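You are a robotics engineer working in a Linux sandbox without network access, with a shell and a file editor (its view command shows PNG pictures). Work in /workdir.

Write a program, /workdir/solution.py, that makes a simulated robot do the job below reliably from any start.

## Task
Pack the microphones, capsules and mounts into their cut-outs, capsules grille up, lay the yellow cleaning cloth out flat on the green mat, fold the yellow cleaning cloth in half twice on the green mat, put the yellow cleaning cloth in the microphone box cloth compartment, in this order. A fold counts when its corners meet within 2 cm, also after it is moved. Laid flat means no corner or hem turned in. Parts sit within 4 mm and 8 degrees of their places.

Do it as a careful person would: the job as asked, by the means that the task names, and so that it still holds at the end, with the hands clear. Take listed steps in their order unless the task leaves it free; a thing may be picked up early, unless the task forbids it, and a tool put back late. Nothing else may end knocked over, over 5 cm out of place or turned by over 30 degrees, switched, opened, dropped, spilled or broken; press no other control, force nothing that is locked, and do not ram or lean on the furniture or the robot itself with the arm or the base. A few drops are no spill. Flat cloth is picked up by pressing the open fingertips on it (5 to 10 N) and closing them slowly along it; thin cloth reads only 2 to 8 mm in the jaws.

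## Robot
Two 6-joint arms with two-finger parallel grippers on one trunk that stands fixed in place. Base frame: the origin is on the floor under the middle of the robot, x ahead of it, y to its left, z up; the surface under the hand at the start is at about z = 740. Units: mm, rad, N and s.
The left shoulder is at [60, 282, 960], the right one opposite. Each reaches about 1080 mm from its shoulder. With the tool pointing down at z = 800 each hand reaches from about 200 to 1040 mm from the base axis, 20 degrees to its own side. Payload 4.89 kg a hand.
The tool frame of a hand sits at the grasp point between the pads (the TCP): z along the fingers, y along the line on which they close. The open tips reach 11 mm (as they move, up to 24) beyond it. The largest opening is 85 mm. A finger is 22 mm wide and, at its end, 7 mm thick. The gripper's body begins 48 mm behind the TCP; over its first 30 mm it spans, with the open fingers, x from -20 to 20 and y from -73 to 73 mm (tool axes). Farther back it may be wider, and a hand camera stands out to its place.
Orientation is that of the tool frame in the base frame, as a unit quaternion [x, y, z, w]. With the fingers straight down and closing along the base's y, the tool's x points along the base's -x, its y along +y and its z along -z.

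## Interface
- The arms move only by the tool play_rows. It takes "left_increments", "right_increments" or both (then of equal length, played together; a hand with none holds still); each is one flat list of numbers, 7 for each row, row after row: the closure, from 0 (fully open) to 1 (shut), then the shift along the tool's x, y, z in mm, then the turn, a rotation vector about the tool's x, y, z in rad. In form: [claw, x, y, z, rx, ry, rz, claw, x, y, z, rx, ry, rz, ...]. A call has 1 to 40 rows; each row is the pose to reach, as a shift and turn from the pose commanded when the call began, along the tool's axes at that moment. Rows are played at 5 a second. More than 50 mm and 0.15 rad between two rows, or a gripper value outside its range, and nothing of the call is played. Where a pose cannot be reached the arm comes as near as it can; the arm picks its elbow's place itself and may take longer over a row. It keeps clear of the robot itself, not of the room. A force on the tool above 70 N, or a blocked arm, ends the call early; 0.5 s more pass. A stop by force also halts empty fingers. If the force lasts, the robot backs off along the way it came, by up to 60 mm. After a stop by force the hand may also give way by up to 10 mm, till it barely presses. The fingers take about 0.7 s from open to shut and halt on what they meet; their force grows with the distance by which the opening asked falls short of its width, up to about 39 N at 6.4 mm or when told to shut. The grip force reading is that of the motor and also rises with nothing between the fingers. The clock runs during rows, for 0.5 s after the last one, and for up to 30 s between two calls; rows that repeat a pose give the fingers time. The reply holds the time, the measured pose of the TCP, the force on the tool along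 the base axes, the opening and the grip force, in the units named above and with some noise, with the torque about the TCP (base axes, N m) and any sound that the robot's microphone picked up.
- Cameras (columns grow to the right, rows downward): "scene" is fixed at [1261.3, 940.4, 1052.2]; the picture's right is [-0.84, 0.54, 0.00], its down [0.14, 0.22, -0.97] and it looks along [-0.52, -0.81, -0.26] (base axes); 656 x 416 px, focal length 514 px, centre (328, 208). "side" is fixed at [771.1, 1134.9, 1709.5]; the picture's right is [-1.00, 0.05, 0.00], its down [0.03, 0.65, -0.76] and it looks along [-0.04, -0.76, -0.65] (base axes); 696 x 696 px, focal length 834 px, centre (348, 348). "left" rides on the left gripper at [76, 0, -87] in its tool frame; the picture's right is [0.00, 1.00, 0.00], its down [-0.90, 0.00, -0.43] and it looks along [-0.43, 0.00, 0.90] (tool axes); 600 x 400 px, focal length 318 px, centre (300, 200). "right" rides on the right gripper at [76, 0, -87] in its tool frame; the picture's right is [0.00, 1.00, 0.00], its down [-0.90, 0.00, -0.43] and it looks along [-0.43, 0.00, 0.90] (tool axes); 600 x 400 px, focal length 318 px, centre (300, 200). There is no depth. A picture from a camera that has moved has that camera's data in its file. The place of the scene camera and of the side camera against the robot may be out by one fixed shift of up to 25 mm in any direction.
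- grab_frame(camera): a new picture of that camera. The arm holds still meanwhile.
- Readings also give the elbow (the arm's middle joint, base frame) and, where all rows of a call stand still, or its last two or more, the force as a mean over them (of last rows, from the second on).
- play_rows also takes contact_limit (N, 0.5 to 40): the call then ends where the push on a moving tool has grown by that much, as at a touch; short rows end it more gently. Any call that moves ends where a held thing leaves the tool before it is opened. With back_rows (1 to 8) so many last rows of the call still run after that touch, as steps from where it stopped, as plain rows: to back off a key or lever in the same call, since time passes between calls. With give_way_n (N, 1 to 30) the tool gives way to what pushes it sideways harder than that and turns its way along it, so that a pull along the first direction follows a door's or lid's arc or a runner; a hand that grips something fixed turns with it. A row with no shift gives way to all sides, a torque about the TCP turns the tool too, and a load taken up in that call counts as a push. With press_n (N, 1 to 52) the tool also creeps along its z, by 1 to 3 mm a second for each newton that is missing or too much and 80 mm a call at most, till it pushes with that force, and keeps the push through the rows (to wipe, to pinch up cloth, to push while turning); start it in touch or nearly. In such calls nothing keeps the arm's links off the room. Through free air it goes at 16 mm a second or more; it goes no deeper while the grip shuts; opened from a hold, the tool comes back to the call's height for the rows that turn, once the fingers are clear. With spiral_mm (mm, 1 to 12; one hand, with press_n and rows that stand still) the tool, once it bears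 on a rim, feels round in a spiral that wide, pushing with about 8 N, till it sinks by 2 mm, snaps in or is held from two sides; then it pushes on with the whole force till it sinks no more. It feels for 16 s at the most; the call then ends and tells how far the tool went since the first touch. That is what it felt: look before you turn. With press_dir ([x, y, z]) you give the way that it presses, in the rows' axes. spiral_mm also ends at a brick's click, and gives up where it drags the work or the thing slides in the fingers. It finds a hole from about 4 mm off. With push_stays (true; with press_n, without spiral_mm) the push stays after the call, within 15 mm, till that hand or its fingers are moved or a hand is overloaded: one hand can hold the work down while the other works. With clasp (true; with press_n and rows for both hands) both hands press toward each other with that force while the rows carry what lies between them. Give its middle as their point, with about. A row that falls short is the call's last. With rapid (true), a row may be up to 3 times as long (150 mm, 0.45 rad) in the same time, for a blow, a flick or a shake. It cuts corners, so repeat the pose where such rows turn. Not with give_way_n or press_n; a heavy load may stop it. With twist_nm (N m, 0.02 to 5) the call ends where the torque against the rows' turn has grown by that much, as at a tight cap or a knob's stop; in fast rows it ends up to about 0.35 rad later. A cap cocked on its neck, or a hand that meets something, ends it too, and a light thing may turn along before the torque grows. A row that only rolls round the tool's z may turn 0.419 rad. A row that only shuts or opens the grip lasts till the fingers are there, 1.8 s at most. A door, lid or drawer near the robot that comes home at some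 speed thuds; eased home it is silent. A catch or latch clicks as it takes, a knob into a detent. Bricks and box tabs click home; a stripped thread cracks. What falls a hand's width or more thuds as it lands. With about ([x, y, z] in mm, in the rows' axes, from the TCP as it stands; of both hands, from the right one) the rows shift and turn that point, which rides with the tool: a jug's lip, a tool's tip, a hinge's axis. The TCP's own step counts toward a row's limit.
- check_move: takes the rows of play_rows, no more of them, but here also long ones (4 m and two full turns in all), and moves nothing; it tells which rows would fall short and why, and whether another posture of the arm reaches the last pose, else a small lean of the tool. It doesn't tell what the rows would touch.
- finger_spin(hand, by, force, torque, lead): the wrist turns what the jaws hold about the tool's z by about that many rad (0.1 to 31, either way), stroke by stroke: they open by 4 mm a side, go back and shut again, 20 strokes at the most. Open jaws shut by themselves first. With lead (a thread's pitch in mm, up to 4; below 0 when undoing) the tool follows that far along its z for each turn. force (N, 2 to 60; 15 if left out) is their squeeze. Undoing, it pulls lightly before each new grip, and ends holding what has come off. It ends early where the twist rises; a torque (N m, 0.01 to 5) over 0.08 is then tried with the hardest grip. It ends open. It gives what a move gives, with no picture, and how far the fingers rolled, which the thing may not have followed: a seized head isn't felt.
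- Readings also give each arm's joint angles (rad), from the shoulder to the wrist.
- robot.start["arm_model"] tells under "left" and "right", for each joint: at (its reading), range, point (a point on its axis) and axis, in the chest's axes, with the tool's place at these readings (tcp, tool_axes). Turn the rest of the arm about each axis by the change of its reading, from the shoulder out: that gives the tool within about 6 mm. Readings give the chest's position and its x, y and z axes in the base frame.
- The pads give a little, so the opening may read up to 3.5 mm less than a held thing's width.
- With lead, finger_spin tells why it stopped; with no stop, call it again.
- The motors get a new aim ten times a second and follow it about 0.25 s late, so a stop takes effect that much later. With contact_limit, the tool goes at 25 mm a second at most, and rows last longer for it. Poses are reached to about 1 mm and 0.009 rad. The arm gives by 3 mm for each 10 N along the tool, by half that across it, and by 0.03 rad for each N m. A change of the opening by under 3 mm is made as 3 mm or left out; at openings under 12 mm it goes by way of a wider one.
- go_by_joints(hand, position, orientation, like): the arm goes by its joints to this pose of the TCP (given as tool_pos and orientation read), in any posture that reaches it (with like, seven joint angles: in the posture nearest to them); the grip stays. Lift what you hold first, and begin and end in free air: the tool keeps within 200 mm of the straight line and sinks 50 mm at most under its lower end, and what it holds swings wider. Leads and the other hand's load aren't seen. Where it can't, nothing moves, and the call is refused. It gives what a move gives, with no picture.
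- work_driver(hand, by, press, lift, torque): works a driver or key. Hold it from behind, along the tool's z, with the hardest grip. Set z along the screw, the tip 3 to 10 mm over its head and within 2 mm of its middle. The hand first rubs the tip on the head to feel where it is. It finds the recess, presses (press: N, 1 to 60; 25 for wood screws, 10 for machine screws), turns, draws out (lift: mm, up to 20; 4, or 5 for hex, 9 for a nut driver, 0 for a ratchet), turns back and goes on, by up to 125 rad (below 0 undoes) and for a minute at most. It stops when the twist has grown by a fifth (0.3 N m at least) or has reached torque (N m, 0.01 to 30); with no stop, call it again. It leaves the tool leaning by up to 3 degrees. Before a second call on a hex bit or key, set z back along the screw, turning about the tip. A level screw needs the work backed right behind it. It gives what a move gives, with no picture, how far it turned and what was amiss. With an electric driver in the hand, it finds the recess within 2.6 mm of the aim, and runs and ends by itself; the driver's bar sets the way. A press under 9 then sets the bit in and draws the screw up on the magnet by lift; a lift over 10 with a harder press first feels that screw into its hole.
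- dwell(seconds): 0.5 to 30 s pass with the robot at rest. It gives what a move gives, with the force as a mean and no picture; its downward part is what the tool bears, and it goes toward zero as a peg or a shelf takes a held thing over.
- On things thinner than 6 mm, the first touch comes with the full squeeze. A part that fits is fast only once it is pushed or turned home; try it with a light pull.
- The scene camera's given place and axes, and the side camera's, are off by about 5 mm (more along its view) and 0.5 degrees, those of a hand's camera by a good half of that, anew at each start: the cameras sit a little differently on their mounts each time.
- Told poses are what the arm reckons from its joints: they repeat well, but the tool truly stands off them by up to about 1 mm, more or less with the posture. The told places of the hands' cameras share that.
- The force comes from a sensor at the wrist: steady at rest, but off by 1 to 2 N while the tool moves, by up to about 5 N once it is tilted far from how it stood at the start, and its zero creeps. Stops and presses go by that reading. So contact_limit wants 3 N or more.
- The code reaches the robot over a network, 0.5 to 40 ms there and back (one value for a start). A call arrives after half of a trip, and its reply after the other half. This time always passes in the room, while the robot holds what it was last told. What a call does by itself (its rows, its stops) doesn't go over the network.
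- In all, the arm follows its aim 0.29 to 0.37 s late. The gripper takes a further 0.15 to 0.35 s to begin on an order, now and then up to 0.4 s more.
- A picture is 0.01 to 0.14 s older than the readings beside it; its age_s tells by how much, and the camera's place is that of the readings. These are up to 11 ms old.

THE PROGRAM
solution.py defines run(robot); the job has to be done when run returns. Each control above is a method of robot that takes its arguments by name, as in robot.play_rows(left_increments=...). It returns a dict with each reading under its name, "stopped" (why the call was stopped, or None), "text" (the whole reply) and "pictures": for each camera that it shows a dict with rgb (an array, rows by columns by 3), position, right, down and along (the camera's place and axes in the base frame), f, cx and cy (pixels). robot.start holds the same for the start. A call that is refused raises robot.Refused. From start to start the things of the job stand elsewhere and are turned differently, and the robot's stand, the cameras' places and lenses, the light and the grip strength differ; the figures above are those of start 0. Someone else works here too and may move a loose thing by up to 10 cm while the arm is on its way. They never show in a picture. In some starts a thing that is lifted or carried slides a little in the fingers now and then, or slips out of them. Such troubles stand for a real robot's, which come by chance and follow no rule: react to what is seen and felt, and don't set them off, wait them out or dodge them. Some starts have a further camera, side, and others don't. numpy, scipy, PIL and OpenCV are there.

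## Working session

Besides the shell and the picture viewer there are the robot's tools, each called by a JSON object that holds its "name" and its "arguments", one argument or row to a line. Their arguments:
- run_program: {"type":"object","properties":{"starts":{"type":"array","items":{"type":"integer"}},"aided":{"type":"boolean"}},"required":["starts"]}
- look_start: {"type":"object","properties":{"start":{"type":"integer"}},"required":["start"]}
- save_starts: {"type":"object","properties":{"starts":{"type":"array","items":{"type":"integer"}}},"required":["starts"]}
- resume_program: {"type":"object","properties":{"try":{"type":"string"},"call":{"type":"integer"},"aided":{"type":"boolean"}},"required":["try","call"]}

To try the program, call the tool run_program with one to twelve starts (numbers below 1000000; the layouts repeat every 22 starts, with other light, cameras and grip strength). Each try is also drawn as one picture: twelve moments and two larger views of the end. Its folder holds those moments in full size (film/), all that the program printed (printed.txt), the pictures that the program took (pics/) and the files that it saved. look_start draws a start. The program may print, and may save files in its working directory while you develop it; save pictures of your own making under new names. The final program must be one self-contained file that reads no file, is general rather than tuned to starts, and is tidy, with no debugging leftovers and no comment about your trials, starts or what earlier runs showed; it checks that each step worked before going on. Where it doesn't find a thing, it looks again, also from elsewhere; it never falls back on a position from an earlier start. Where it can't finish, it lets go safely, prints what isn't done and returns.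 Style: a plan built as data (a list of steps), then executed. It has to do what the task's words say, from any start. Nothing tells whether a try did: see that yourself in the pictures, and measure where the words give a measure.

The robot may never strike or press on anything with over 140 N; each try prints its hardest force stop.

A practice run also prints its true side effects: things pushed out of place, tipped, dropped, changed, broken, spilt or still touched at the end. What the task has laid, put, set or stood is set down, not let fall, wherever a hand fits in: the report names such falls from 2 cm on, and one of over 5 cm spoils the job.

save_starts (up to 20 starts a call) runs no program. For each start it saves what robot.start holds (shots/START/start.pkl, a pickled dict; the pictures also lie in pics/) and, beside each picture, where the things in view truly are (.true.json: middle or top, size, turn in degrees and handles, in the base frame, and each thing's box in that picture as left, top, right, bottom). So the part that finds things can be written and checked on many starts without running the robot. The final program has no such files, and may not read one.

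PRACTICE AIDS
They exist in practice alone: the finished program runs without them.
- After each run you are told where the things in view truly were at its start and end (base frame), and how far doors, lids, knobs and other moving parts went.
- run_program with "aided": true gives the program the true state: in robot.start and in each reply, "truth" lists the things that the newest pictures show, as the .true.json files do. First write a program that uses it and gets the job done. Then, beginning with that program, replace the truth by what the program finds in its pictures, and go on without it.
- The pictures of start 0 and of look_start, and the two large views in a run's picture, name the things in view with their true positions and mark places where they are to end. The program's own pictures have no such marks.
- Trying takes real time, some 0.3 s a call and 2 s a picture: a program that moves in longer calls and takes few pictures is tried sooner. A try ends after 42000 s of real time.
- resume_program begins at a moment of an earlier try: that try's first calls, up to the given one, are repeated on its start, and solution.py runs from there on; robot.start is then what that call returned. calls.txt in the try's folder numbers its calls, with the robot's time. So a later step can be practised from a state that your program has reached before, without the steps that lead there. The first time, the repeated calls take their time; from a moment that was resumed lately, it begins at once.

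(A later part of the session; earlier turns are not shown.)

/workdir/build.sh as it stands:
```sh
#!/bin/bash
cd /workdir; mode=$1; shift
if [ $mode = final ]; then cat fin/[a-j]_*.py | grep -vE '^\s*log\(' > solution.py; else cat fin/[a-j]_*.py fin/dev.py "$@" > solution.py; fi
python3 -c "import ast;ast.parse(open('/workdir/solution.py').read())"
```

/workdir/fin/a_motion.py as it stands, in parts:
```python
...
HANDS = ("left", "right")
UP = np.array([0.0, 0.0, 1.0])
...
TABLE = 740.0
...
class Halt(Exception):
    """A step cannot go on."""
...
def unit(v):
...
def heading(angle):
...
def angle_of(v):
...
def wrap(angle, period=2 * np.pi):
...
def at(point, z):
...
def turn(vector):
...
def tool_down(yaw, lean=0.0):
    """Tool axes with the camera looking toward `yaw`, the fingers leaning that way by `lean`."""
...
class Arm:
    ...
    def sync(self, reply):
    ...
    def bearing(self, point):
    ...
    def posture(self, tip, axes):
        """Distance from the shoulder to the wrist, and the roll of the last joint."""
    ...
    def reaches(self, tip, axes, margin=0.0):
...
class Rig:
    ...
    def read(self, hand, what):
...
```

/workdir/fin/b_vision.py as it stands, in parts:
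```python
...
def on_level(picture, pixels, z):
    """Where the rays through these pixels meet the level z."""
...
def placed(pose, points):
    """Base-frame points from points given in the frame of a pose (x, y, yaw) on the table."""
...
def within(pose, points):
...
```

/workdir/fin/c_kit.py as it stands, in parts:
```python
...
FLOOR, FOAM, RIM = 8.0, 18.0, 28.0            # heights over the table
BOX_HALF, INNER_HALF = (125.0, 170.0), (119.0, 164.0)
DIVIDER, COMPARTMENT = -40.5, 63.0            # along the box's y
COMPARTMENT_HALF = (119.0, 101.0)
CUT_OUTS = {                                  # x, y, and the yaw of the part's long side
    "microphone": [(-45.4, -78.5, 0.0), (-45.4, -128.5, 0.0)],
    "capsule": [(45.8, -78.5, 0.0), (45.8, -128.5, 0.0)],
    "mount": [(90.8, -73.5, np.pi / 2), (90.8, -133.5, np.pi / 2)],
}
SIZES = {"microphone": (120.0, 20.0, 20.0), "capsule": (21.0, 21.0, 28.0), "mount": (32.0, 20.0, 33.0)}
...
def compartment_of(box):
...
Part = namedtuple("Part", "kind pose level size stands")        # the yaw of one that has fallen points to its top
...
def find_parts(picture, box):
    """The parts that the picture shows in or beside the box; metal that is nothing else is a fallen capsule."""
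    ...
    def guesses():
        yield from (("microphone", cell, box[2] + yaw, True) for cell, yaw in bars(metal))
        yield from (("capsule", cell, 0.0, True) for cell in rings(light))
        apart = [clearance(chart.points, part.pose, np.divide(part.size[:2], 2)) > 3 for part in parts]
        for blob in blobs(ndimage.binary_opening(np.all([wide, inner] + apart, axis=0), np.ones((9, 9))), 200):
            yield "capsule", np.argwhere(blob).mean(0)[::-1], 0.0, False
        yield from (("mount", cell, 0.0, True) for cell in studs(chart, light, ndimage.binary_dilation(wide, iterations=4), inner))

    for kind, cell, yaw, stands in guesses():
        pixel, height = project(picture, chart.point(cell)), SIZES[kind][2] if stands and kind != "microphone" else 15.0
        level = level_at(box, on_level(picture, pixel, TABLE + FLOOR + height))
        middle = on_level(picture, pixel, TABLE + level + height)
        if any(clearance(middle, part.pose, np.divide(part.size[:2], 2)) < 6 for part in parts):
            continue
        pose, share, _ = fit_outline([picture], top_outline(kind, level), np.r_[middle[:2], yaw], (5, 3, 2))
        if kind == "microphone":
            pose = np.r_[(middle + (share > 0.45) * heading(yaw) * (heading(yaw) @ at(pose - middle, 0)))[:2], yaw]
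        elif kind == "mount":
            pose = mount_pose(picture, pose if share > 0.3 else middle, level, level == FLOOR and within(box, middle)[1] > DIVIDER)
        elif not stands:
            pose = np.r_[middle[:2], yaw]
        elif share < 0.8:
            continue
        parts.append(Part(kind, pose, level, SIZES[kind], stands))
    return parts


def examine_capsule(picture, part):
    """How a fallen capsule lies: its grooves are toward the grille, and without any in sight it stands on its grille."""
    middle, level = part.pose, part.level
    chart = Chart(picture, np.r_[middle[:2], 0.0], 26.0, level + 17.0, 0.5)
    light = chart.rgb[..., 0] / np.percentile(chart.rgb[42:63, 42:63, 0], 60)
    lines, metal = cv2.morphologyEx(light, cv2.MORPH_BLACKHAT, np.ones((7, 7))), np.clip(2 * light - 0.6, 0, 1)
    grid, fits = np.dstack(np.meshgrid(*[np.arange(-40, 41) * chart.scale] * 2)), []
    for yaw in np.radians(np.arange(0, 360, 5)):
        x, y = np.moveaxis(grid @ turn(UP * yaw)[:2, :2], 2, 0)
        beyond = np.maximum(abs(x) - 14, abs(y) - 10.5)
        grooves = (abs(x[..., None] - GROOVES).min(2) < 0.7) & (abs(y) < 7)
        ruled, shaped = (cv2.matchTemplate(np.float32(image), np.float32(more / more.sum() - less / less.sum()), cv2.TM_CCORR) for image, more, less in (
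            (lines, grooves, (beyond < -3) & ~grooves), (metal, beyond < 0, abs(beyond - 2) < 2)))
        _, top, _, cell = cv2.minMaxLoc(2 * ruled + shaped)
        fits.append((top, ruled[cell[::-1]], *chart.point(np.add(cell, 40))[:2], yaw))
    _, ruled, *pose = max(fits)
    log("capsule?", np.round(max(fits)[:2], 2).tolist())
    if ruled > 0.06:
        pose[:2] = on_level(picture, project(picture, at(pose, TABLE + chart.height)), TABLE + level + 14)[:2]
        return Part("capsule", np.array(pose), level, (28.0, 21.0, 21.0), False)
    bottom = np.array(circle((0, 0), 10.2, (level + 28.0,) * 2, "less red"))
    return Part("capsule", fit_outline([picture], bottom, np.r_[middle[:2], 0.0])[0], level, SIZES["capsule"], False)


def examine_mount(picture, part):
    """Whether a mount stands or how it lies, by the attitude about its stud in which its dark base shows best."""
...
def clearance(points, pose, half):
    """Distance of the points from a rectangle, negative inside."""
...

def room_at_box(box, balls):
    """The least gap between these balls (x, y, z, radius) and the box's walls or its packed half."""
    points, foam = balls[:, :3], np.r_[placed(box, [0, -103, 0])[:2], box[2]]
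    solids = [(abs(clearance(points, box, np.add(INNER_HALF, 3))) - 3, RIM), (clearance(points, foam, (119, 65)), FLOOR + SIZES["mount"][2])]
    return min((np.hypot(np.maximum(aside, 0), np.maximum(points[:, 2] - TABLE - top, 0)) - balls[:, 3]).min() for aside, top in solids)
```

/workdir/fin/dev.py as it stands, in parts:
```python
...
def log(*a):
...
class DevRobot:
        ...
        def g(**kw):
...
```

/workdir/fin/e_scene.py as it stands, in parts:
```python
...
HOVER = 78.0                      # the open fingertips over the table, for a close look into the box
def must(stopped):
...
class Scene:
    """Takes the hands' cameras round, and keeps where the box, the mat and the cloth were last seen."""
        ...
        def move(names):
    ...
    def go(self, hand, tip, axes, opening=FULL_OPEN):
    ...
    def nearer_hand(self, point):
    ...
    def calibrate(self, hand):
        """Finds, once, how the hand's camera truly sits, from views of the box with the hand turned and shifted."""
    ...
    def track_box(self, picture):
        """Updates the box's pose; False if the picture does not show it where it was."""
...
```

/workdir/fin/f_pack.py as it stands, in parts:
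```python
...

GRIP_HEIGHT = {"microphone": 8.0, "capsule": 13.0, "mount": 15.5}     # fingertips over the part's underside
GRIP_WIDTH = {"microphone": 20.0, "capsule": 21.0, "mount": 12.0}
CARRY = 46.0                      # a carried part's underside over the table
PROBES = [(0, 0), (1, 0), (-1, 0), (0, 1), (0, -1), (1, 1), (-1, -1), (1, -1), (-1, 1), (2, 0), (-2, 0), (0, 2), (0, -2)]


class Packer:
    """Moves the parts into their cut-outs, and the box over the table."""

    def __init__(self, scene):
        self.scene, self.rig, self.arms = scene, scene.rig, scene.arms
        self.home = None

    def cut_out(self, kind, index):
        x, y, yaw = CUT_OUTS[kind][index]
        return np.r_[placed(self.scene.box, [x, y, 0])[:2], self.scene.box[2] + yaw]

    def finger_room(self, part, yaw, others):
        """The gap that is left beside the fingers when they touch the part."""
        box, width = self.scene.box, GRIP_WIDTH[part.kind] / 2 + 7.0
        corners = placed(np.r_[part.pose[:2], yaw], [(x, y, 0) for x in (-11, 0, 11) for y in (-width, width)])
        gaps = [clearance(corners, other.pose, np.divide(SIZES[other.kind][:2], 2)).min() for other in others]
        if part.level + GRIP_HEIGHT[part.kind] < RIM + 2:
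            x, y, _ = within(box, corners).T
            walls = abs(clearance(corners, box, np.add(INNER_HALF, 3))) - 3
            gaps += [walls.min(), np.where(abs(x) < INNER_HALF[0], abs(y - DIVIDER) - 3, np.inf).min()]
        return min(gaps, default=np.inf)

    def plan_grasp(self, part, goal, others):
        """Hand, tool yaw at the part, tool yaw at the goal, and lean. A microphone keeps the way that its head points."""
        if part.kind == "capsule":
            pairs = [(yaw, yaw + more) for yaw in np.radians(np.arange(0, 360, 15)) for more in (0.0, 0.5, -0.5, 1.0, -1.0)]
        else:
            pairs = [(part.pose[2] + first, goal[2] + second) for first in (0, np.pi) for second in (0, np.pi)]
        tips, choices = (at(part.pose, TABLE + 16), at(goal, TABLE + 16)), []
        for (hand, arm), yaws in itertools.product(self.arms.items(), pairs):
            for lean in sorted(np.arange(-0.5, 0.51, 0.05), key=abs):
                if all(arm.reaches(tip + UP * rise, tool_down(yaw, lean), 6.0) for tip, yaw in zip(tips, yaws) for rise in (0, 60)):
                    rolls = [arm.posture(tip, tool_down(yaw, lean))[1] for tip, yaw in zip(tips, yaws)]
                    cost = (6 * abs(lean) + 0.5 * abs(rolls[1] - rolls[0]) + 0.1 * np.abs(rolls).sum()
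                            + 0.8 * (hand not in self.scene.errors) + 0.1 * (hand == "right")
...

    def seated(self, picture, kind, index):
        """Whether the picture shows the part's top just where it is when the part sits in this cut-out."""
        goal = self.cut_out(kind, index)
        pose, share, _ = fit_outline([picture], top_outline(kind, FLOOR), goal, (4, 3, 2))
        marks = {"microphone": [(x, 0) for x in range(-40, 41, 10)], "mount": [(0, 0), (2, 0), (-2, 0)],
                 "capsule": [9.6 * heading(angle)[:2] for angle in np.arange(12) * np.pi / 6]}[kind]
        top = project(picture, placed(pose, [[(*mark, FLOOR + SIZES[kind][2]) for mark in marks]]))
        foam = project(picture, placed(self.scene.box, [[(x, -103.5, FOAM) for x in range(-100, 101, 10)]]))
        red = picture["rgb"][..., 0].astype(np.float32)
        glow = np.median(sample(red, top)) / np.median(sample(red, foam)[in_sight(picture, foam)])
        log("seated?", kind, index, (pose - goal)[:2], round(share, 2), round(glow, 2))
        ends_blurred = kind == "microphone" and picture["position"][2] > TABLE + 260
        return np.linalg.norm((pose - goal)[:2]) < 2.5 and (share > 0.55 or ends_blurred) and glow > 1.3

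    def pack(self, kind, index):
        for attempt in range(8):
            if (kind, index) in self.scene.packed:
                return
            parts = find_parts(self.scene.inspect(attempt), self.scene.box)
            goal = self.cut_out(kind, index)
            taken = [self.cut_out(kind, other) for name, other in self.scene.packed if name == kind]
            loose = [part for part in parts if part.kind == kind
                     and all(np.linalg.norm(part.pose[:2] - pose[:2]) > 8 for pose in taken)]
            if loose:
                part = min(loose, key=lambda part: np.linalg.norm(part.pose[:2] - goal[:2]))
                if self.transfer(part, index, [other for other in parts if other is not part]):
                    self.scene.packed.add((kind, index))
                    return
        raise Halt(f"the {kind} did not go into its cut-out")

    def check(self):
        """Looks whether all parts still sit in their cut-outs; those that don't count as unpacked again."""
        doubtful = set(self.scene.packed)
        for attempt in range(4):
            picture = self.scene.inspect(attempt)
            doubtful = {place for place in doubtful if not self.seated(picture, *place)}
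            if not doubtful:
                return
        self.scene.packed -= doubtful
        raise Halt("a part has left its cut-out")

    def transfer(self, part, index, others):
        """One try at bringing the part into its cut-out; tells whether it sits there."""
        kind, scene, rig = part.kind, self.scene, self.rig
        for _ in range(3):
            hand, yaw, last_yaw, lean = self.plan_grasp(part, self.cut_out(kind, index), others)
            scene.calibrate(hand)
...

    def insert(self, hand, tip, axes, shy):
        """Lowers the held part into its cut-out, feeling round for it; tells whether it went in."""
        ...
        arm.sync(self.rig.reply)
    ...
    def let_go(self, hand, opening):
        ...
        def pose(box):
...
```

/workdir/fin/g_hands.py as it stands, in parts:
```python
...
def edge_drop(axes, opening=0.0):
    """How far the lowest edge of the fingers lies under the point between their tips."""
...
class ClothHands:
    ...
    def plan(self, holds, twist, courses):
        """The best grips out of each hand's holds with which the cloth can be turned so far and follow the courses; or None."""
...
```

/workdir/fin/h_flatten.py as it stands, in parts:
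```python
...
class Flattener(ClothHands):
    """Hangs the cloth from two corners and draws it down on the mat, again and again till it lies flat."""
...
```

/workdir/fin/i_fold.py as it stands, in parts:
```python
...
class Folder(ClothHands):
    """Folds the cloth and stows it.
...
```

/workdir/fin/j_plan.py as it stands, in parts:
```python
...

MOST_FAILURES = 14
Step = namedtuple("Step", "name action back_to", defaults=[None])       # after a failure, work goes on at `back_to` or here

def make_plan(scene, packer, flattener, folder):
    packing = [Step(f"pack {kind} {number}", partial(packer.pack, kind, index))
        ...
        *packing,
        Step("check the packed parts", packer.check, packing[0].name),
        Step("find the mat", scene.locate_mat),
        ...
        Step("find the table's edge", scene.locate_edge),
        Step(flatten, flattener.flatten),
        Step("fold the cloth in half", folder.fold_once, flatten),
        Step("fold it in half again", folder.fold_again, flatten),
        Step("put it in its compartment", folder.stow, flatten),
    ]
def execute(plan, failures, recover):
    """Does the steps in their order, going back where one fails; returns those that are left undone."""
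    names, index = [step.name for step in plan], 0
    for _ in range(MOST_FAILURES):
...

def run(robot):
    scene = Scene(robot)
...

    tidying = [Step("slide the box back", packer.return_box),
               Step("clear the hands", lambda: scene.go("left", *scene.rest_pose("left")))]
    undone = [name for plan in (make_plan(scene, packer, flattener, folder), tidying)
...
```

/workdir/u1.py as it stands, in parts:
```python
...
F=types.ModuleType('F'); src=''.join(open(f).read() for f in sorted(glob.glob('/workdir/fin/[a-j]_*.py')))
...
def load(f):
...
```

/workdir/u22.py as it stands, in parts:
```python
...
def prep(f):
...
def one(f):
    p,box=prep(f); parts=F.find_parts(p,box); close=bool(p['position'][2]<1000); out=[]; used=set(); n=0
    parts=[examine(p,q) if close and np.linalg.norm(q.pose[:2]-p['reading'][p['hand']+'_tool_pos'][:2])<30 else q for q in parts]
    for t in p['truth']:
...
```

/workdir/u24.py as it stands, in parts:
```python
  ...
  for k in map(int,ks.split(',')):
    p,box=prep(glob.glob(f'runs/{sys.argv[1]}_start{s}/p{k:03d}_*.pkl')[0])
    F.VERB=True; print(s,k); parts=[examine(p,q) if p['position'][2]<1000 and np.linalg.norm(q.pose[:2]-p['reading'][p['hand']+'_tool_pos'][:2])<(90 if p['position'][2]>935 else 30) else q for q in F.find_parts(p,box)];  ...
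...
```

```bash
cd /workdir && cat runs/03[3-9]_start*/log.txt | grep -E "^STEP|seated\? microphone" | awk '/^STEP/{s=$2;next}{print s,$(NF-1)}' | sort | uniq -c | tr '\n' ';'; echo; grep -h -E "FAILED" runs/03[3-9]_start*/log.txt | grep -E "pack|box" | sort | uniq -c; cat fake6.py | head -80
```

```text
      1  0.5;      1  0.67;      4  0.75;      2  0.83;      7  0.92;     10  1.0;     12 check 0.5;      1 check 0.67;      1 check 0.83;     26 check 1.0;      2 pack 0.58;      4 pack 0.67;      6 pack 0.75;     10 pack 0.83;      7 pack 0.92;     16 pack 1.0;
     28 FAILED pack capsule 2 the capsule did not go into its cut-out
     17 FAILED pack microphone 1 the microphone did not go into its cut-out
     14 FAILED pack microphone 2 the microphone did not go into its cut-out
"""Dry run of the final-form program on a painted world."""
from fake2 import *
import time,re
from multiprocessing import Pool
def one(n):
    f=Fake2(int(n)); d=f'/tmp/f{n}'; os.makedirs(d,exist_ok=True); os.chdir(d); os.environ['W']='2.9'
    G={}; exec(compile(open('/workdir/solution.py').read(),'/workdir/solution.py','exec'),G); S,P,F,D=(G[k] for k in('Scene','Packer','Flattener','Folder'))
    def lb(j): j.box=f.box.copy(); j.errors['left']=np.zeros(6)
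    def insp(j,a=0): f.box=j.box; return j.look('left',j.box,340)
    S.locate_box=lb; S.calibrate=lambda j,h:j.errors.setdefault(h,np.zeros(6)); S.inspect=insp; S.track_box=lambda j,p:True; P.pack=lambda j,a,b:None; P.check=lambda j:None; D.check_stowed=lambda j:None
    c=np.array(layout(n)['yellow cleaning cloth'][0]['own_corners'],float); heap=cv2.convexHull(np.float32(dv.within(f.mat,np.r_[c,[c[:3].mean(0)+[60,-10,0]]])[:,:2]))[:,0].astype(float)
    see=S.see_cloth; k=[0]; x0=-110 if n==15 else -170; y0=-184
    def ear(i):
        s=square(x0,y0,294,294); p=s[i]; return np.array([*s[:i],p+.1*(s[i-1]-p),p+.1*(s[(i+1)%4]-p),*s[i+1:]])
    polys=[heap,np.array([(x0+230,-205),(x0+260,-60),(x0+200,190),(x0+60,30)],float),ear(2),ear(0),ear(1),square(x0,y0,294,294),square(max(x0+140,-20)-150,-190,299,149),square(-239,-189,299,149),square(-89,-189,149,149),square(-240,-189,143,149)]
    def see2(j,*a):
        f.poly=polys[min(k[0],9)]; k[0]+=1; return see(j,*a)
    S.see_cloth=see2
    pr=f.play_rows
    def pr2(**kw):
        st=None
        if kw.get('contact_limit')==3: kw['left_increments']=kw['left_increments'][:28]; st='touch'
        return dict(pr(**kw),stopped=st,left_grip_force=20,right_grip_force=20)
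    f.play_rows=pr2; t=time.time()
    G['MOST_FAILURES']=1; G['run'](f); L=open('log.txt').read().split('\n'); out=[]
    for l in L:
        m=re.match(r'(SPREAD \S+ \S+|DRAW|FETCH \w+|POSES.*|STOW .*|edge.*|LOST.*|MEET.*|FAILED.*|Trace.*|  File.*|\w*Error.*|parking.*)',l)
        if m: out.append(m[1].replace('SPREAD ','S').replace('DRAPE True','D'))
    return f'{n} t={f.t:.0f} cpu={time.time()-t:.0f} '+'; '.join(out)[:600]
if __name__=='__main__':
    with Pool(2) as p:
        for r in p.imap(one,[int(a) for a in sys.argv[1:]] or range(22)): print(r,flush=True)
```

```bash
cd /workdir && cat > /tmp/edit3.py <<'EOF'
s=open('/workdir/fin/c_kit.py').read()
s=s.replace('''        if any(clearance(middle, part.pose, np.divide(part.size[:2], 2)) < 6 for part in parts):
            continue
''','''        if any(gap_to(part, middle) < 3 for part in parts):
            continue
''').replace('''        apart = [clearance(chart.points, part.pose, np.divide(part.size[:2], 2)) > 3 for part in parts]
''','''        apart = [gap_to(part, chart.points) > 3 for part in parts]
''').replace('''        elif share < 0.8:
            continue
        parts.append(Part(kind, pose, level, SIZES[kind], stands))
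''','''        least = 0.8 if kind == "capsule" and stands else 0.45 if level == 0.0 else 0.0
        if share >= least:
            parts.append(Part(kind, pose, level, SIZES[kind], stands))
''').replace('''def room_at_box(''','''def gap_to(part, points):
    return clearance(points, part.pose, np.divide(part.size[:2], 2))


def room_at_box(''').replace("26.0, level + 17.0, 0.5)","30.0, level + 17.0, 0.5)").replace("chart.rgb[42:63, 42:63, 0]","chart.rgb[50:71, 50:71, 0]")
open('/workdir/fin/c_kit.py','w').write(s)

s=open('/workdir/fin/f_pack.py').read()
a=s.index('GRIP_HEIGHT'); b=s.index('    def seated(')
s=s[:a]+'''GRIP_HEIGHT = {"microphone": 8.0, "capsule": 13.0, "mount": 15.5}     # fingertips over the part's underside
GRIP_WIDTH = {"microphone": 20.0, "capsule": 21.0, "mount": 12.0}
CARRY = 46.0                      # a carried part's underside over the table
PROBES = [(0, 0), (1, 0), (-1, 0), (0, 1), (0, -1), (1, 1), (-1, -1), (1, -1), (-1, 1), (2, 0), (-2, 0), (0, 2), (0, -2)]
UNTIPPED = [(lean, lean) for lean in sorted(np.arange(-0.5, 0.51, 0.05), key=abs)]      # the hand's leans, first and last
TIPPED = {0.0: [(-0.79, 0.52)], np.pi: [(0.52, -0.79)]}                                 # by its yaw against the part's
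QUARTERS = [(-55, 15), (55, 15), (55, -95), (-55, -95), (55, 110), (-55, 110)]          # of the box, for closer looks

Grasp = namedtuple("Grasp", "hand yaw last_yaw lean last_lean shift room")


def width_of(part):
    return GRIP_WIDTH[part.kind] if part.stands else part.size[1]


def fingertips(part, lean, shift):
    """Where the fingertips take the part; one that has fallen, low down and near its foot."""
    height = GRIP_HEIGHT[part.kind] if part.stands else 2.0
    return placed(part.pose, [shift - (not part.stands) * (part.size[0] / 2 - 9.5), 0, part.level + height + 11 * abs(np.sin(lean))])


class Packer:
    """Moves the parts into their cut-outs, and the box over the table."""

    def __init__(self, scene):
        self.scene, self.rig, self.arms = scene, scene.rig, scene.arms
        self.home = None

    def cut_out(self, kind, index):
        x, y, yaw = CUT_OUTS[kind][index]
        return np.r_[placed(self.scene.box, [x, y, 0])[:2], self.scene.box[2] + yaw]

    def free_spot(self, part, others):
        """The pose on the compartment's floor with the most room round the part; a fallen one points to the nearer arm."""
        box, reach = self.scene.box, max(part.size[0] / 2 - 17, 0)
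        spots = placed(box, [[(x + share * reach, y, 0) for share in (0, -1, -0.5, 0.5, 1)]
                             for x in range(-90, 91, 10) for y in range(-10, 141, 10)])
        rooms = np.min([-clearance(spots, compartment_of(box), COMPARTMENT_HALF)] + [gap_to(other, spots) for other in others], axis=(0, 2))
        arm = self.arms[self.scene.nearer_hand(box)]
        spot = spots[np.argmax(np.minimum(rooms, 55) - 0.05 * np.linalg.norm(spots[:, 0] - arm.base, axis=1)), 0]
        return np.r_[spot[:2], box[2] if part.stands else arm.bearing(spot) + np.pi]

    def finger_room(self, part, tip, axes, others):
        """The gap that is left beside the fingers when they touch the part."""
        box, half = self.scene.box, width_of(part) / 2 + 7.0
        points = tip + np.array(list(itertools.product((-11, 0, 11), (-half, half), (0, -12, -24)))) @ axes.T
        x, y, z = within(box, points).T
        solids = [(gap_to(other, points), other.level + other.size[2]) for other in others]
        solids += [(abs(clearance(points, box, np.add(INNER_HALF, 3))) - 3, RIM),
                   (np.where(abs(x) < INNER_HALF[0], abs(y - DIVIDER) - 3, np.inf), RIM)]
        return min(np.min(gaps[z < top + 1], initial=20.0) for gaps, top in solids)

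    def plan_grasp(self, part, goal, others):
        """The best way to take the part to the goal. A microphone keeps the way that its head points; a fallen part is tipped up."""
        circle_of_yaws, sides = np.radians(np.arange(0, 360, 15)), (0.0, np.pi)
        if not part.stands:
            ways = [(part.pose[2] + side, yaw, TIPPED[side], 0.0) for side in sides for yaw in circle_of_yaws]
            ways += [(part.pose[2] + side, goal[2] + side, UNTIPPED, 12.0) for side in sides]
        elif part.kind == "capsule":
            ways = [(yaw, yaw + more, UNTIPPED, 0.0) for yaw in circle_of_yaws for more in (0.0, 0.5, -0.5, 1.0, -1.0)]
        else:
            ways = [(part.pose[2] + first, goal[2] + second, UNTIPPED, 0.0) for first in sides for second in sides]
        tips, choices = (at(part.pose, TABLE + 16), at(goal, TABLE + 16)), []
        for (hand, arm), (*yaws, options, cost) in itertools.product(self.arms.items(), ways):
            leans = next((leans for leans in options if all(arm.reaches(tip + UP * rise, tool_down(yaw, lean), 6.0)
                                                            for tip, yaw, lean in zip(tips, yaws, leans) for rise in (0, 60))), None)
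            if leans is None:
                continue
            rolls = [arm.posture(tip, tool_down(yaw, lean))[1] for tip, yaw, lean in zip(tips, yaws, leans)]
            cost += (6 * abs(leans[0]) + 0.5 * abs(rolls[1] - rolls[0]) + 0.1 * np.abs(rolls).sum() + 0.1 * (hand == "right")
                     + 0.8 * (hand not in self.scene.errors) + 5.0 * (part.kind == "microphone" and np.cos(yaws[1] - yaws[0]) < 0))
            for shift in (0.0, 22.0, -22.0) if part.kind == "microphone" else (0.0,):
                room = self.finger_room(part, fingertips(part, leans[0], shift), tool_down(yaws[0], leans[0]), others)
                choices.append((cost + 0.1 * abs(shift) + 0.5 * max(0.0, 8.0 - room) + 30 * (room < 1), hand, *yaws, *leans, shift, room))
        if not choices:
            raise Halt(f"the {part.kind} is out of reach")
        return Grasp(*min(choices)[1:])

'''+s[b:]
a=s.index('    def pack('); b=s.index('    def check(')
s=s[:a]+'''    def search(self, kind, index, attempt):
        """The loose part of this kind that is nearest to its cut-out, or None, and the other parts."""
        scene, goal = self.scene, self.cut_out(kind, index)
        looks = [partial(scene.inspect, attempt)] + [partial(self.look_closely, placed(scene.box, [*spot, 0]), 260) for spot in QUARTERS]
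        for look in looks:
            parts = find_parts(look(), scene.box)
            taken = [self.cut_out(*place) for place in scene.packed]
            loose = [part for part in parts if part.kind == kind and all(np.linalg.norm((part.pose - pose)[:2]) > 8 for pose in taken)]
            if loose:
                part = min(loose, key=lambda part: np.linalg.norm((part.pose - goal)[:2]))
                return part, [other for other in parts if other is not part]
        return None, []

    def look_closely(self, point, height):
        hand = self.scene.nearer_hand(point)
        self.scene.calibrate(hand)
        return self.scene.look(hand, point, height)

    def examine(self, part, others):
        """The part as a close look from above shows it, standing or fallen, and the other parts."""
        picture = self.look_closely(part.pose, 200)
        seen = find_parts(picture, self.scene.box)
        part = min((each for each in seen if each.kind == part.kind and gap_to(each, at(part.pose, 0)) < 8), default=part,
                   key=lambda each: np.linalg.norm((each.pose - part.pose)[:2]))
        others = others + [each for each in seen if each is not part and gap_to(part, at(each.pose, 0)) > 8]
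        if part.kind == "mount":
            return examine_mount(picture, part), others
        return (part if part.stands else examine_capsule(picture, part)), others

    def pack(self, kind, index):
        """Brings a part into this cut-out. After a failed try it looks closer; what has fallen is stood up, what is hemmed in is nudged."""
        tried = []
        for attempt in range(10):
            part, others = (None, []) if (kind, index) in self.scene.packed else self.search(kind, index, attempt)
            if part is None:
                break
            if attempt or not part.stands:
                part, others = self.examine(part, others)
            tried.append(part.pose)
            goal = self.cut_out(kind, index) if part.stands else self.free_spot(part, others)
            grasp = self.plan_grasp(part, goal, others)
            log("PART", kind, within(self.scene.box, at(part.pose, 0))[:2], round(np.degrees(wrap(part.pose[2] - self.scene.box[2]))), part.level, part.size, part.stands, np.round(grasp[1:], 2).tolist())
            if grasp.room < 1 or sum(np.linalg.norm((pose - part.pose)[:2]) < 4 for pose in tried) % 3 == 0:
                self.nudge(part, self.free_spot(part, others))
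            elif part.stands:
                self.transfer(part, index, others)
            elif self.take(part, grasp):
                self.set_down(grasp, goal)
        if (kind, index) not in self.scene.packed:
            raise Halt(f"the {kind} did not go into its cut-out")

'''+s[b:]
a=s.index('    def transfer('); b=s.index('    def insert(')
s=s[:a]+'''    def note_seated(self, picture, kind):
        """Counts as packed what this close look shows in the cut-out under the hand; tells whether there is such a part."""
        spot = on_level(picture, [picture["cx"], picture["cy"]], TABLE + RIM)
        index = min((0, 1), key=lambda index: np.linalg.norm((self.cut_out(kind, index) - spot)[:2]))
        if self.seated(picture, kind, index):
            self.scene.packed.add((kind, index))
        return (kind, index) in self.scene.packed

    def transfer(self, part, index, others):
        """One try at bringing the part into its cut-out. If it doesn't go in, it is set down where there is room."""
        kind, scene = part.kind, self.scene
        for _ in range(3):
            grasp = self.plan_grasp(part, self.cut_out(kind, index), others)
            scene.calibrate(grasp.hand)
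            scene.go(grasp.hand, at(part.pose, TABLE + HOVER + part.level - FLOOR), tool_down(grasp.yaw, grasp.lean))
            picture = scene.picture(grasp.hand)
            if not scene.track_box(picture):
                return
            for place in (kind, 0), (kind, 1):
                if np.linalg.norm((part.pose - self.cut_out(*place))[:2]) < 6 and self.seated(picture, *place):
                    return scene.packed.add(place)
            near = [seen for seen in find_parts(picture, scene.box)
                    if seen.kind == kind and seen.stands and np.linalg.norm((seen.pose - part.pose)[:2]) < 15]
            if not near:
                return
            twist = 0.0 if kind == "capsule" else wrap(near[0].pose[2] - part.pose[2], np.pi)
            part = near[0]._replace(pose=np.r_[near[0].pose[:2], part.pose[2] + twist])
            if abs(twist) < 0.15:
                break
        hand, arm, grasp = grasp.hand, self.arms[grasp.hand], grasp._replace(yaw=grasp.yaw + twist)
        last_yaw = grasp.last_yaw - scene.box[2]
        if not self.take(part, grasp):
            return
        ahead, grip = heading(grasp.yaw) @ (arm.tip - at(part.pose, 0)), arm.tip[2] - TABLE - part.level

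        def seat(height):
            yaw = last_yaw + scene.box[2]
            return at(self.cut_out(kind, index), TABLE + height + grip) + ahead * heading(yaw), tool_down(yaw, grasp.lean)

        stopped = self.rig.move(step=22, hold=2, **{hand: [(at(arm.tip, TABLE + CARRY + grip),), seat(CARRY)]})
        if self.rig.read(hand, "opening") < GRIP_WIDTH[kind] - 5:
            log("lost it")
            return self.let_go(hand, 30.0)
        if stopped or not (scene.track_box(scene.picture(hand))
                           and self.insert(hand, *seat(FLOOR), max(0.0, FOAM - FLOOR + 0.5 - GRIP_HEIGHT[kind]))):
            log("put back")
            return self.set_down(grasp, self.free_spot(part, others))
        self.let_go(hand, GRIP_WIDTH[kind] + 9)
        scene.go(hand, at(self.cut_out(kind, index), TABLE + HOVER), arm.axes)
        picture = scene.picture(hand)
        if scene.track_box(picture) and self.seated(picture, kind, index):
            scene.packed.add((kind, index))

    def take(self, part, grasp):
        tip, axes = fingertips(part, grasp.lean, grasp.shift), tool_down(grasp.yaw, grasp.lean)
        if not part.stands:
            self.scene.go(grasp.hand, at(tip, TABLE + HOVER), axes)
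        log("grasp", part.kind, grasp.hand, np.degrees([grasp.yaw, grasp.lean]), round(grasp.room, 1), within(self.scene.box, tip))
        return self.grasp(grasp.hand, tip, axes, width_of(part) + np.clip(2 * grasp.room - 4, 4, 16), width_of(part))

    def grasp(self, hand, tip, axes, opening, width):
        """Comes down from above, at most to the first touch, and shuts the fingers; True if they then hold a thing of this width."""
        rig, arm = self.rig, self.arms[hand]
        must(rig.move(step=8, hold=1, **{hand: [(at(tip, max(tip[2] + 29, TABLE + 45)), axes, opening)]}))
        arm.sync(rig.reply)
        rig.move(hold=1, options={"contact_limit": 5}, **{hand: [(tip, axes)]})
        if arm.tip[2] < tip[2] + 11:
            rig.move(**{hand: [(None, None, 0.0)]})
            arm.sync(rig.reply)
            if abs(rig.read(hand, "opening") - width) < 2.5:
                return True
        self.let_go(hand, opening)
        return False

    def set_down(self, grasp, spot):
        """Sets the held part down on this spot of the compartment's floor, by touch."""
        hand, axes = grasp.hand, tool_down(grasp.last_yaw, grasp.last_lean)
        arm, opening = self.arms[hand], self.rig.read(hand, "opening")
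        spot = at(spot, TABLE + FLOOR) + grasp.shift * heading(grasp.last_yaw) * (heading(grasp.last_yaw) @ (arm.tip - at(spot, 0)) > 0)
        self.rig.move(step=22, **{hand: [(at(arm.tip, TABLE + 70),), (at(spot, TABLE + 70), axes), (spot + UP * 36,)]})
        self.rig.move(step=2, options={"contact_limit": 4}, **{hand: [(spot + UP * (1 + edge_drop(axes)),)]})
        self.let_go(hand, opening + 12)

    def nudge(self, part, spot):
        """Strokes the part's top with the shut fingertips, so that it rolls or slides toward this spot."""
        hand, way = self.scene.nearer_hand(part.pose), unit(at(spot - part.pose, 0))
        arm, top = self.arms[hand], at(part.pose, TABLE + part.level + part.size[2]) + 3 * way
        yaw = arm.bearing(top) + wrap(angle_of(way) - arm.bearing(top), np.pi)
        log("NUDGE", within(self.scene.box, top), way)
        self.scene.go(hand, top + UP * 30, tool_down(yaw), 0.0)
        if self.rig.move(step=1.5, options={"contact_limit": 3}, **{hand: [(top - UP * 6,)]}):
            self.rig.move(step=3, **{hand: [(arm.tip + 14 * way - UP,), (arm.tip + 26 * way + 2 * UP,)]})
        self.let_go(hand, 0.0)

'''+s[b:]
a=s.index('    def note_seated('); b=s.index('    def transfer(')
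s=s[:a]+s[b:]
s=s.replace('''        spot = at(spot, TABLE + FLOOR) + grasp.shift * heading(grasp.last_yaw) * (heading(grasp.last_yaw) @ (arm.tip - at(spot, 0)) > 0)
''','''        spot = at(spot, TABLE + FLOOR)
''')
open('/workdir/fin/f_pack.py','w').write(s)
EOF
python3 /tmp/edit3.py; grep -n "edge_drop\|shortening" fin/*.py | head -4
```

```text
fin/f_pack.py:231:        self.rig.move(step=2, options={"contact_limit": 4}, **{hand: [(spot + UP * (1 + edge_drop(axes)),)]})
fin/g_hands.py:14:def shortening(opening):
fin/g_hands.py:19:def edge_drop(axes, opening=0.0):
fin/g_hands.py:21:    return 11 * abs(axes[2, 0]) + (7 + opening / 2) * abs(axes[2, 1]) - shortening(opening)
```

```bash
cd /workdir && cat > /tmp/edit4.py <<'EOF'
s=open('/workdir/fin/f_pack.py').read()
def rep(a,b,n=1):
    global s
    assert s.count(a)>=1,a
    s=s.replace(a,b)
rep('''def fingertips(part, lean, shift):
    """Where the fingertips take the part; one that has fallen, low down and near its foot."""
    height = GRIP_HEIGHT[part.kind] if part.stands else 2.0
    return placed(part.pose, [shift - (not part.stands) * (part.size[0] / 2 - 9.5), 0, part.level + height + 11 * abs(np.sin(lean))])
''','''def fingertips(part, yaw, lean, shift):
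    """The pose in which the fingertips take the part; one that has fallen, low down and near its foot."""
    x, z = (0.0, GRIP_HEIGHT[part.kind]) if part.stands else (9.5 - part.size[0] / 2, 2.0)
    return placed(part.pose, [x, 0, part.level + z + 11 * abs(np.sin(lean))]) + shift * heading(yaw), tool_down(yaw, lean)
''')
rep("fingertips(part, leans[0], shift), tool_down(yaws[0], leans[0]), others)","*fingertips(part, yaws[0], leans[0], shift), others)")
rep("fingertips(part, grasp.lean, grasp.shift), tool_down(grasp.yaw, grasp.lean)","fingertips(part, grasp.yaw, grasp.lean, grasp.shift)")
rep('''        spot = at(spot, TABLE + FLOOR)
''','''        spot = at(spot, TABLE + FLOOR) + grasp.shift * heading(grasp.last_yaw)
''')
rep("(1 + edge_drop(axes))","(1 + 11 * abs(np.sin(grasp.last_lean)))")
rep("TABLE + 45)), axes, opening","TABLE + 52)), axes, opening")
rep("others = others + [each for each in seen if each is not part and gap_to(part, at(each.pose, 0)) > 8]","others = [each for each in others + seen if gap_to(part, at(each.pose, 0)) > 4]")
open('/workdir/fin/f_pack.py','w').write(s)

s=open('/workdir/fin/j_plan.py').read()
a=s.index('MOST_FAILURES = 14'); b=s.index('def make_plan')
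s=s[:a]+'''Step = namedtuple("Step", "name action tries back_to", defaults=[3, None])       # after a failure, work goes on at `back_to` or here


'''+s[b:]
rep('packer.check, packing[0].name)','packer.check, 3, packing[0].name)')
rep('fold_once, flatten','fold_once, 8, flatten'); rep('fold_again, flatten','fold_again, 6, flatten'); rep('stow, flatten','stow, 6, flatten')
rep('flattener.flatten)','flattener.flatten, 6)')
a=s.index('    names, index ='); b=s.index('def run(')
s=s[:a]+'''    names, tries, index = [step.name for step in plan], [step.tries for step in plan], 0
    while index < len(plan) and all(tries):
        step = plan[index]
        try:
            log("STEP", step.name)
            step.action()
            index += 1
        except failures as reason:
            print(f"{step.name}: {reason}")
            log("FAILED", step.name, reason)
            tries[index] -= 1
            index = names.index(step.back_to or step.name)
            recover()
    return names[index:]


'''+s[b:]
rep('''    tidying = [Step("slide the box back", packer.return_box),
''','''    tidying = [Step("slide the box back", packer.return_box),
''')
open('/workdir/fin/j_plan.py','w').write(s)
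EOF
python3 /tmp/edit4.py
cat > y4.py <<'EOF'
def main(robot):
    sc=Scene(robot); pk=Packer(sc); rig=sc.rig; rng=np.random.default_rng(int(robot.start['left_tool_pos'][0]*10)); todo=[0]
    mv=rig.move
    def move(step=45.,hold=0,options=None,**ways):
        if step==22 and hold==2 and todo[0]:
            todo[0]=0; (hand,((top,),(over,ax1))),=ways.items(); arm=sc.arms[hand]
            u=rng.uniform(.1,1); spot=top+u*(over-top); d=unit(over-top)
            ax=turn(arm.axes[:,1]*rng.choice([0,1,1])*rng.normal(0,.3))@turn(u*Rotation.from_matrix(ax1@arm.axes.T).as_rotvec())@arm.axes
            mv(step=22,**{hand:[(top,),(spot-d*20,ax),(spot,None,34.),(spot+d*22,),(spot+d*22+UP*20,)]})
            mv(hold=2,**{hand:[(None,None,0.)]}); log('DROPPED'); return None
        return mv(step,hold,options,**ways)
    rig.move=move
    def pack(kind,index,first=set()):
        if (kind,index) not in first: first.add((kind,index)); todo[0]=rng.random()<{'microphone':.6,'capsule':.8,'mount':.8}[kind]
        Packer.pack(pk,kind,index)
    pk.pack=pack
    _pg=pk.nudge
    _s=pk.search
    def search(kind,index,attempt):
        r=_s(kind,index,attempt)
        log('TRUE',[(within(sc.box,np.array(t['centre'],float)).round().astype(int).tolist(),t['tilt']) for t in robot.truth if ('pencil' if kind=='microphone' else kind) in t['name']])
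        if robot.t>520: raise KeyboardInterrupt
        return r
    pk.search=search
    def let_go():
        for hand in HANDS: pk.let_go(hand,max(sc.arms[hand].opening,36.))
    print(execute(make_plan(sc,pk,Flattener(sc),Folder(sc))[:8],(Halt,robot.Refused),let_go))
EOF
./build.sh dev y4.py; cat > u25.py <<'EOF'
"""offline check of plan_grasp etc. on recorded pictures"""
from u22 import *
import time
class R: pass
st=pickle.load(open(sorted(glob.glob('shots/*/start.pkl'))[0],'rb')); r=R(); r.start=st
sc=F.Scene(r); sc.errors['left']=np.zeros(6); pk=F.Packer(sc)
for a in sys.argv[2:]:
  s,ks=a.split(':')
  for k in map(int,ks.split(',')):
    p,box=prep(glob.glob(f'runs/{sys.argv[1]}_start{s}/p{k:03d}_*.pkl')[0]); sc.box=box
    parts=[examine(p,q) if np.linalg.norm(q.pose[:2]-p['reading'][p['hand']+'_tool_pos'][:2])<30 else q for q in F.find_parts(p,box)]
    q=min(parts,key=lambda q:np.linalg.norm(q.pose[:2]-p['reading'][p['hand']+'_tool_pos'][:2])); o=[x for x in parts if x is not q]
    t=time.time(); fs=pk.free_spot(q,o); g=pk.plan_grasp(q,pk.cut_out(q.kind,0) if q.stands else fs,o)
    print(s,k,q.kind,q.stands,F.within(box,F.at(q.pose,0))[:2],round(np.degrees(F.wrap(q.pose[2]-box[2]))),F.within(box,F.at(fs,0))[:2],g.hand,np.round(g[1:],2).tolist(),round(time.time()-t,1))
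EOF
python3 u25.py 041 2223:10,13,16 2225:10,13 2226:10,13,21 2228:13,17 2233:16 2235:10,13,16,19 2238:13 2239:13
```

```text
2223 10 microphone True [-24.2 101.1] 179 [-30. 120.] left [0.97, 0.98, -0.0, -0.0, 0.0, 12.97] 0.0
2223 13 capsule False [ 42.6 -72.9] -56 [-60.  20.] left [6.28, 0.79, 0.52, -0.79, 0.0, 8.0] 0.0
2223 16 mount True [108.1 -89.7] -109 [-20.  20.] left [5.37, -0.59, -0.0, -0.0, 0.0, 20.0] 0.0
2225 10 microphone True [-38.8 -77.2] -180 [ 30. 120.] left [0.93, 0.93, -0.0, -0.0, 0.0, 16.66] 0.0
2225 13 mount False [114.9   7.1] -123 [-50.  20.] left [5.06, 5.85, -0.0, -0.0, 0.0, 2.0] 0.0
2226 10 microphone True [-36.3 -13.7] -180 [ 30. 120.] left [0.64, 0.64, -0.0, -0.0, -22.0, 6.82] 0.0
2226 13 capsule True [ 40.1 -65.2] 143 [ 70. 110.] left [6.02, 6.02, -0.0, -0.0, 0.0, 20.0] 0.2
2226 21 microphone True [-46.8   8.7] 37 [20. 70.] left [1.28, 0.64, -0.0, -0.0, -22.0, 7.69] 0.0
2228 13 capsule False [ -9.2 -80.1] -36 [-60. 100.] left [3.14, 5.87, -0.0, -0.0, 0.0, 15.38] 0.0
2228 17 capsule False [85.1 -0.5] 39 [-60. 100.] left [4.45, 3.93, 0.52, -0.79, 0.0, 14.33] 0.0
2233 16 mount False [67.3  5.3] 108 [ 70. 110.] left [6.63, 0.79, 0.52, -0.79, 0.0, 20.0] 0.0
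2235 10 microphone True [-37.9 -33.9] 73 [-30. 120.] left [5.27, 3.99, -0.0, -0.0, -22.0, 1.85] 0.0
2235 13 capsule False [ 78.6 -22.7] -74 [-60. 100.] right [5.85, 2.53, -0.0, -0.0, 0.0, -9.75] 0.0
2235 16 mount False [-9.7 15.2] -19 [ 70. 110.] left [3.67, 3.67, 0.52, -0.79, 0.0, -7.8] 0.0
2235 19 capsule False [ 24.5 -23.3] 166 [-60. 110.] left [6.89, 1.05, 0.52, -0.79, 0.0, -8.03] 0.0
2238 13 capsule False [  24.7 -122.2] 173 [-60. 100.] left [6.89, 1.05, 0.52, -0.79, 0.0, 20.0] 0.0
2239 13 capsule False [89.6 18.6] 40 [-60.  20.] right [6.11, 2.84, -0.0, -0.0, 0.0, 13.24] 0.0
```

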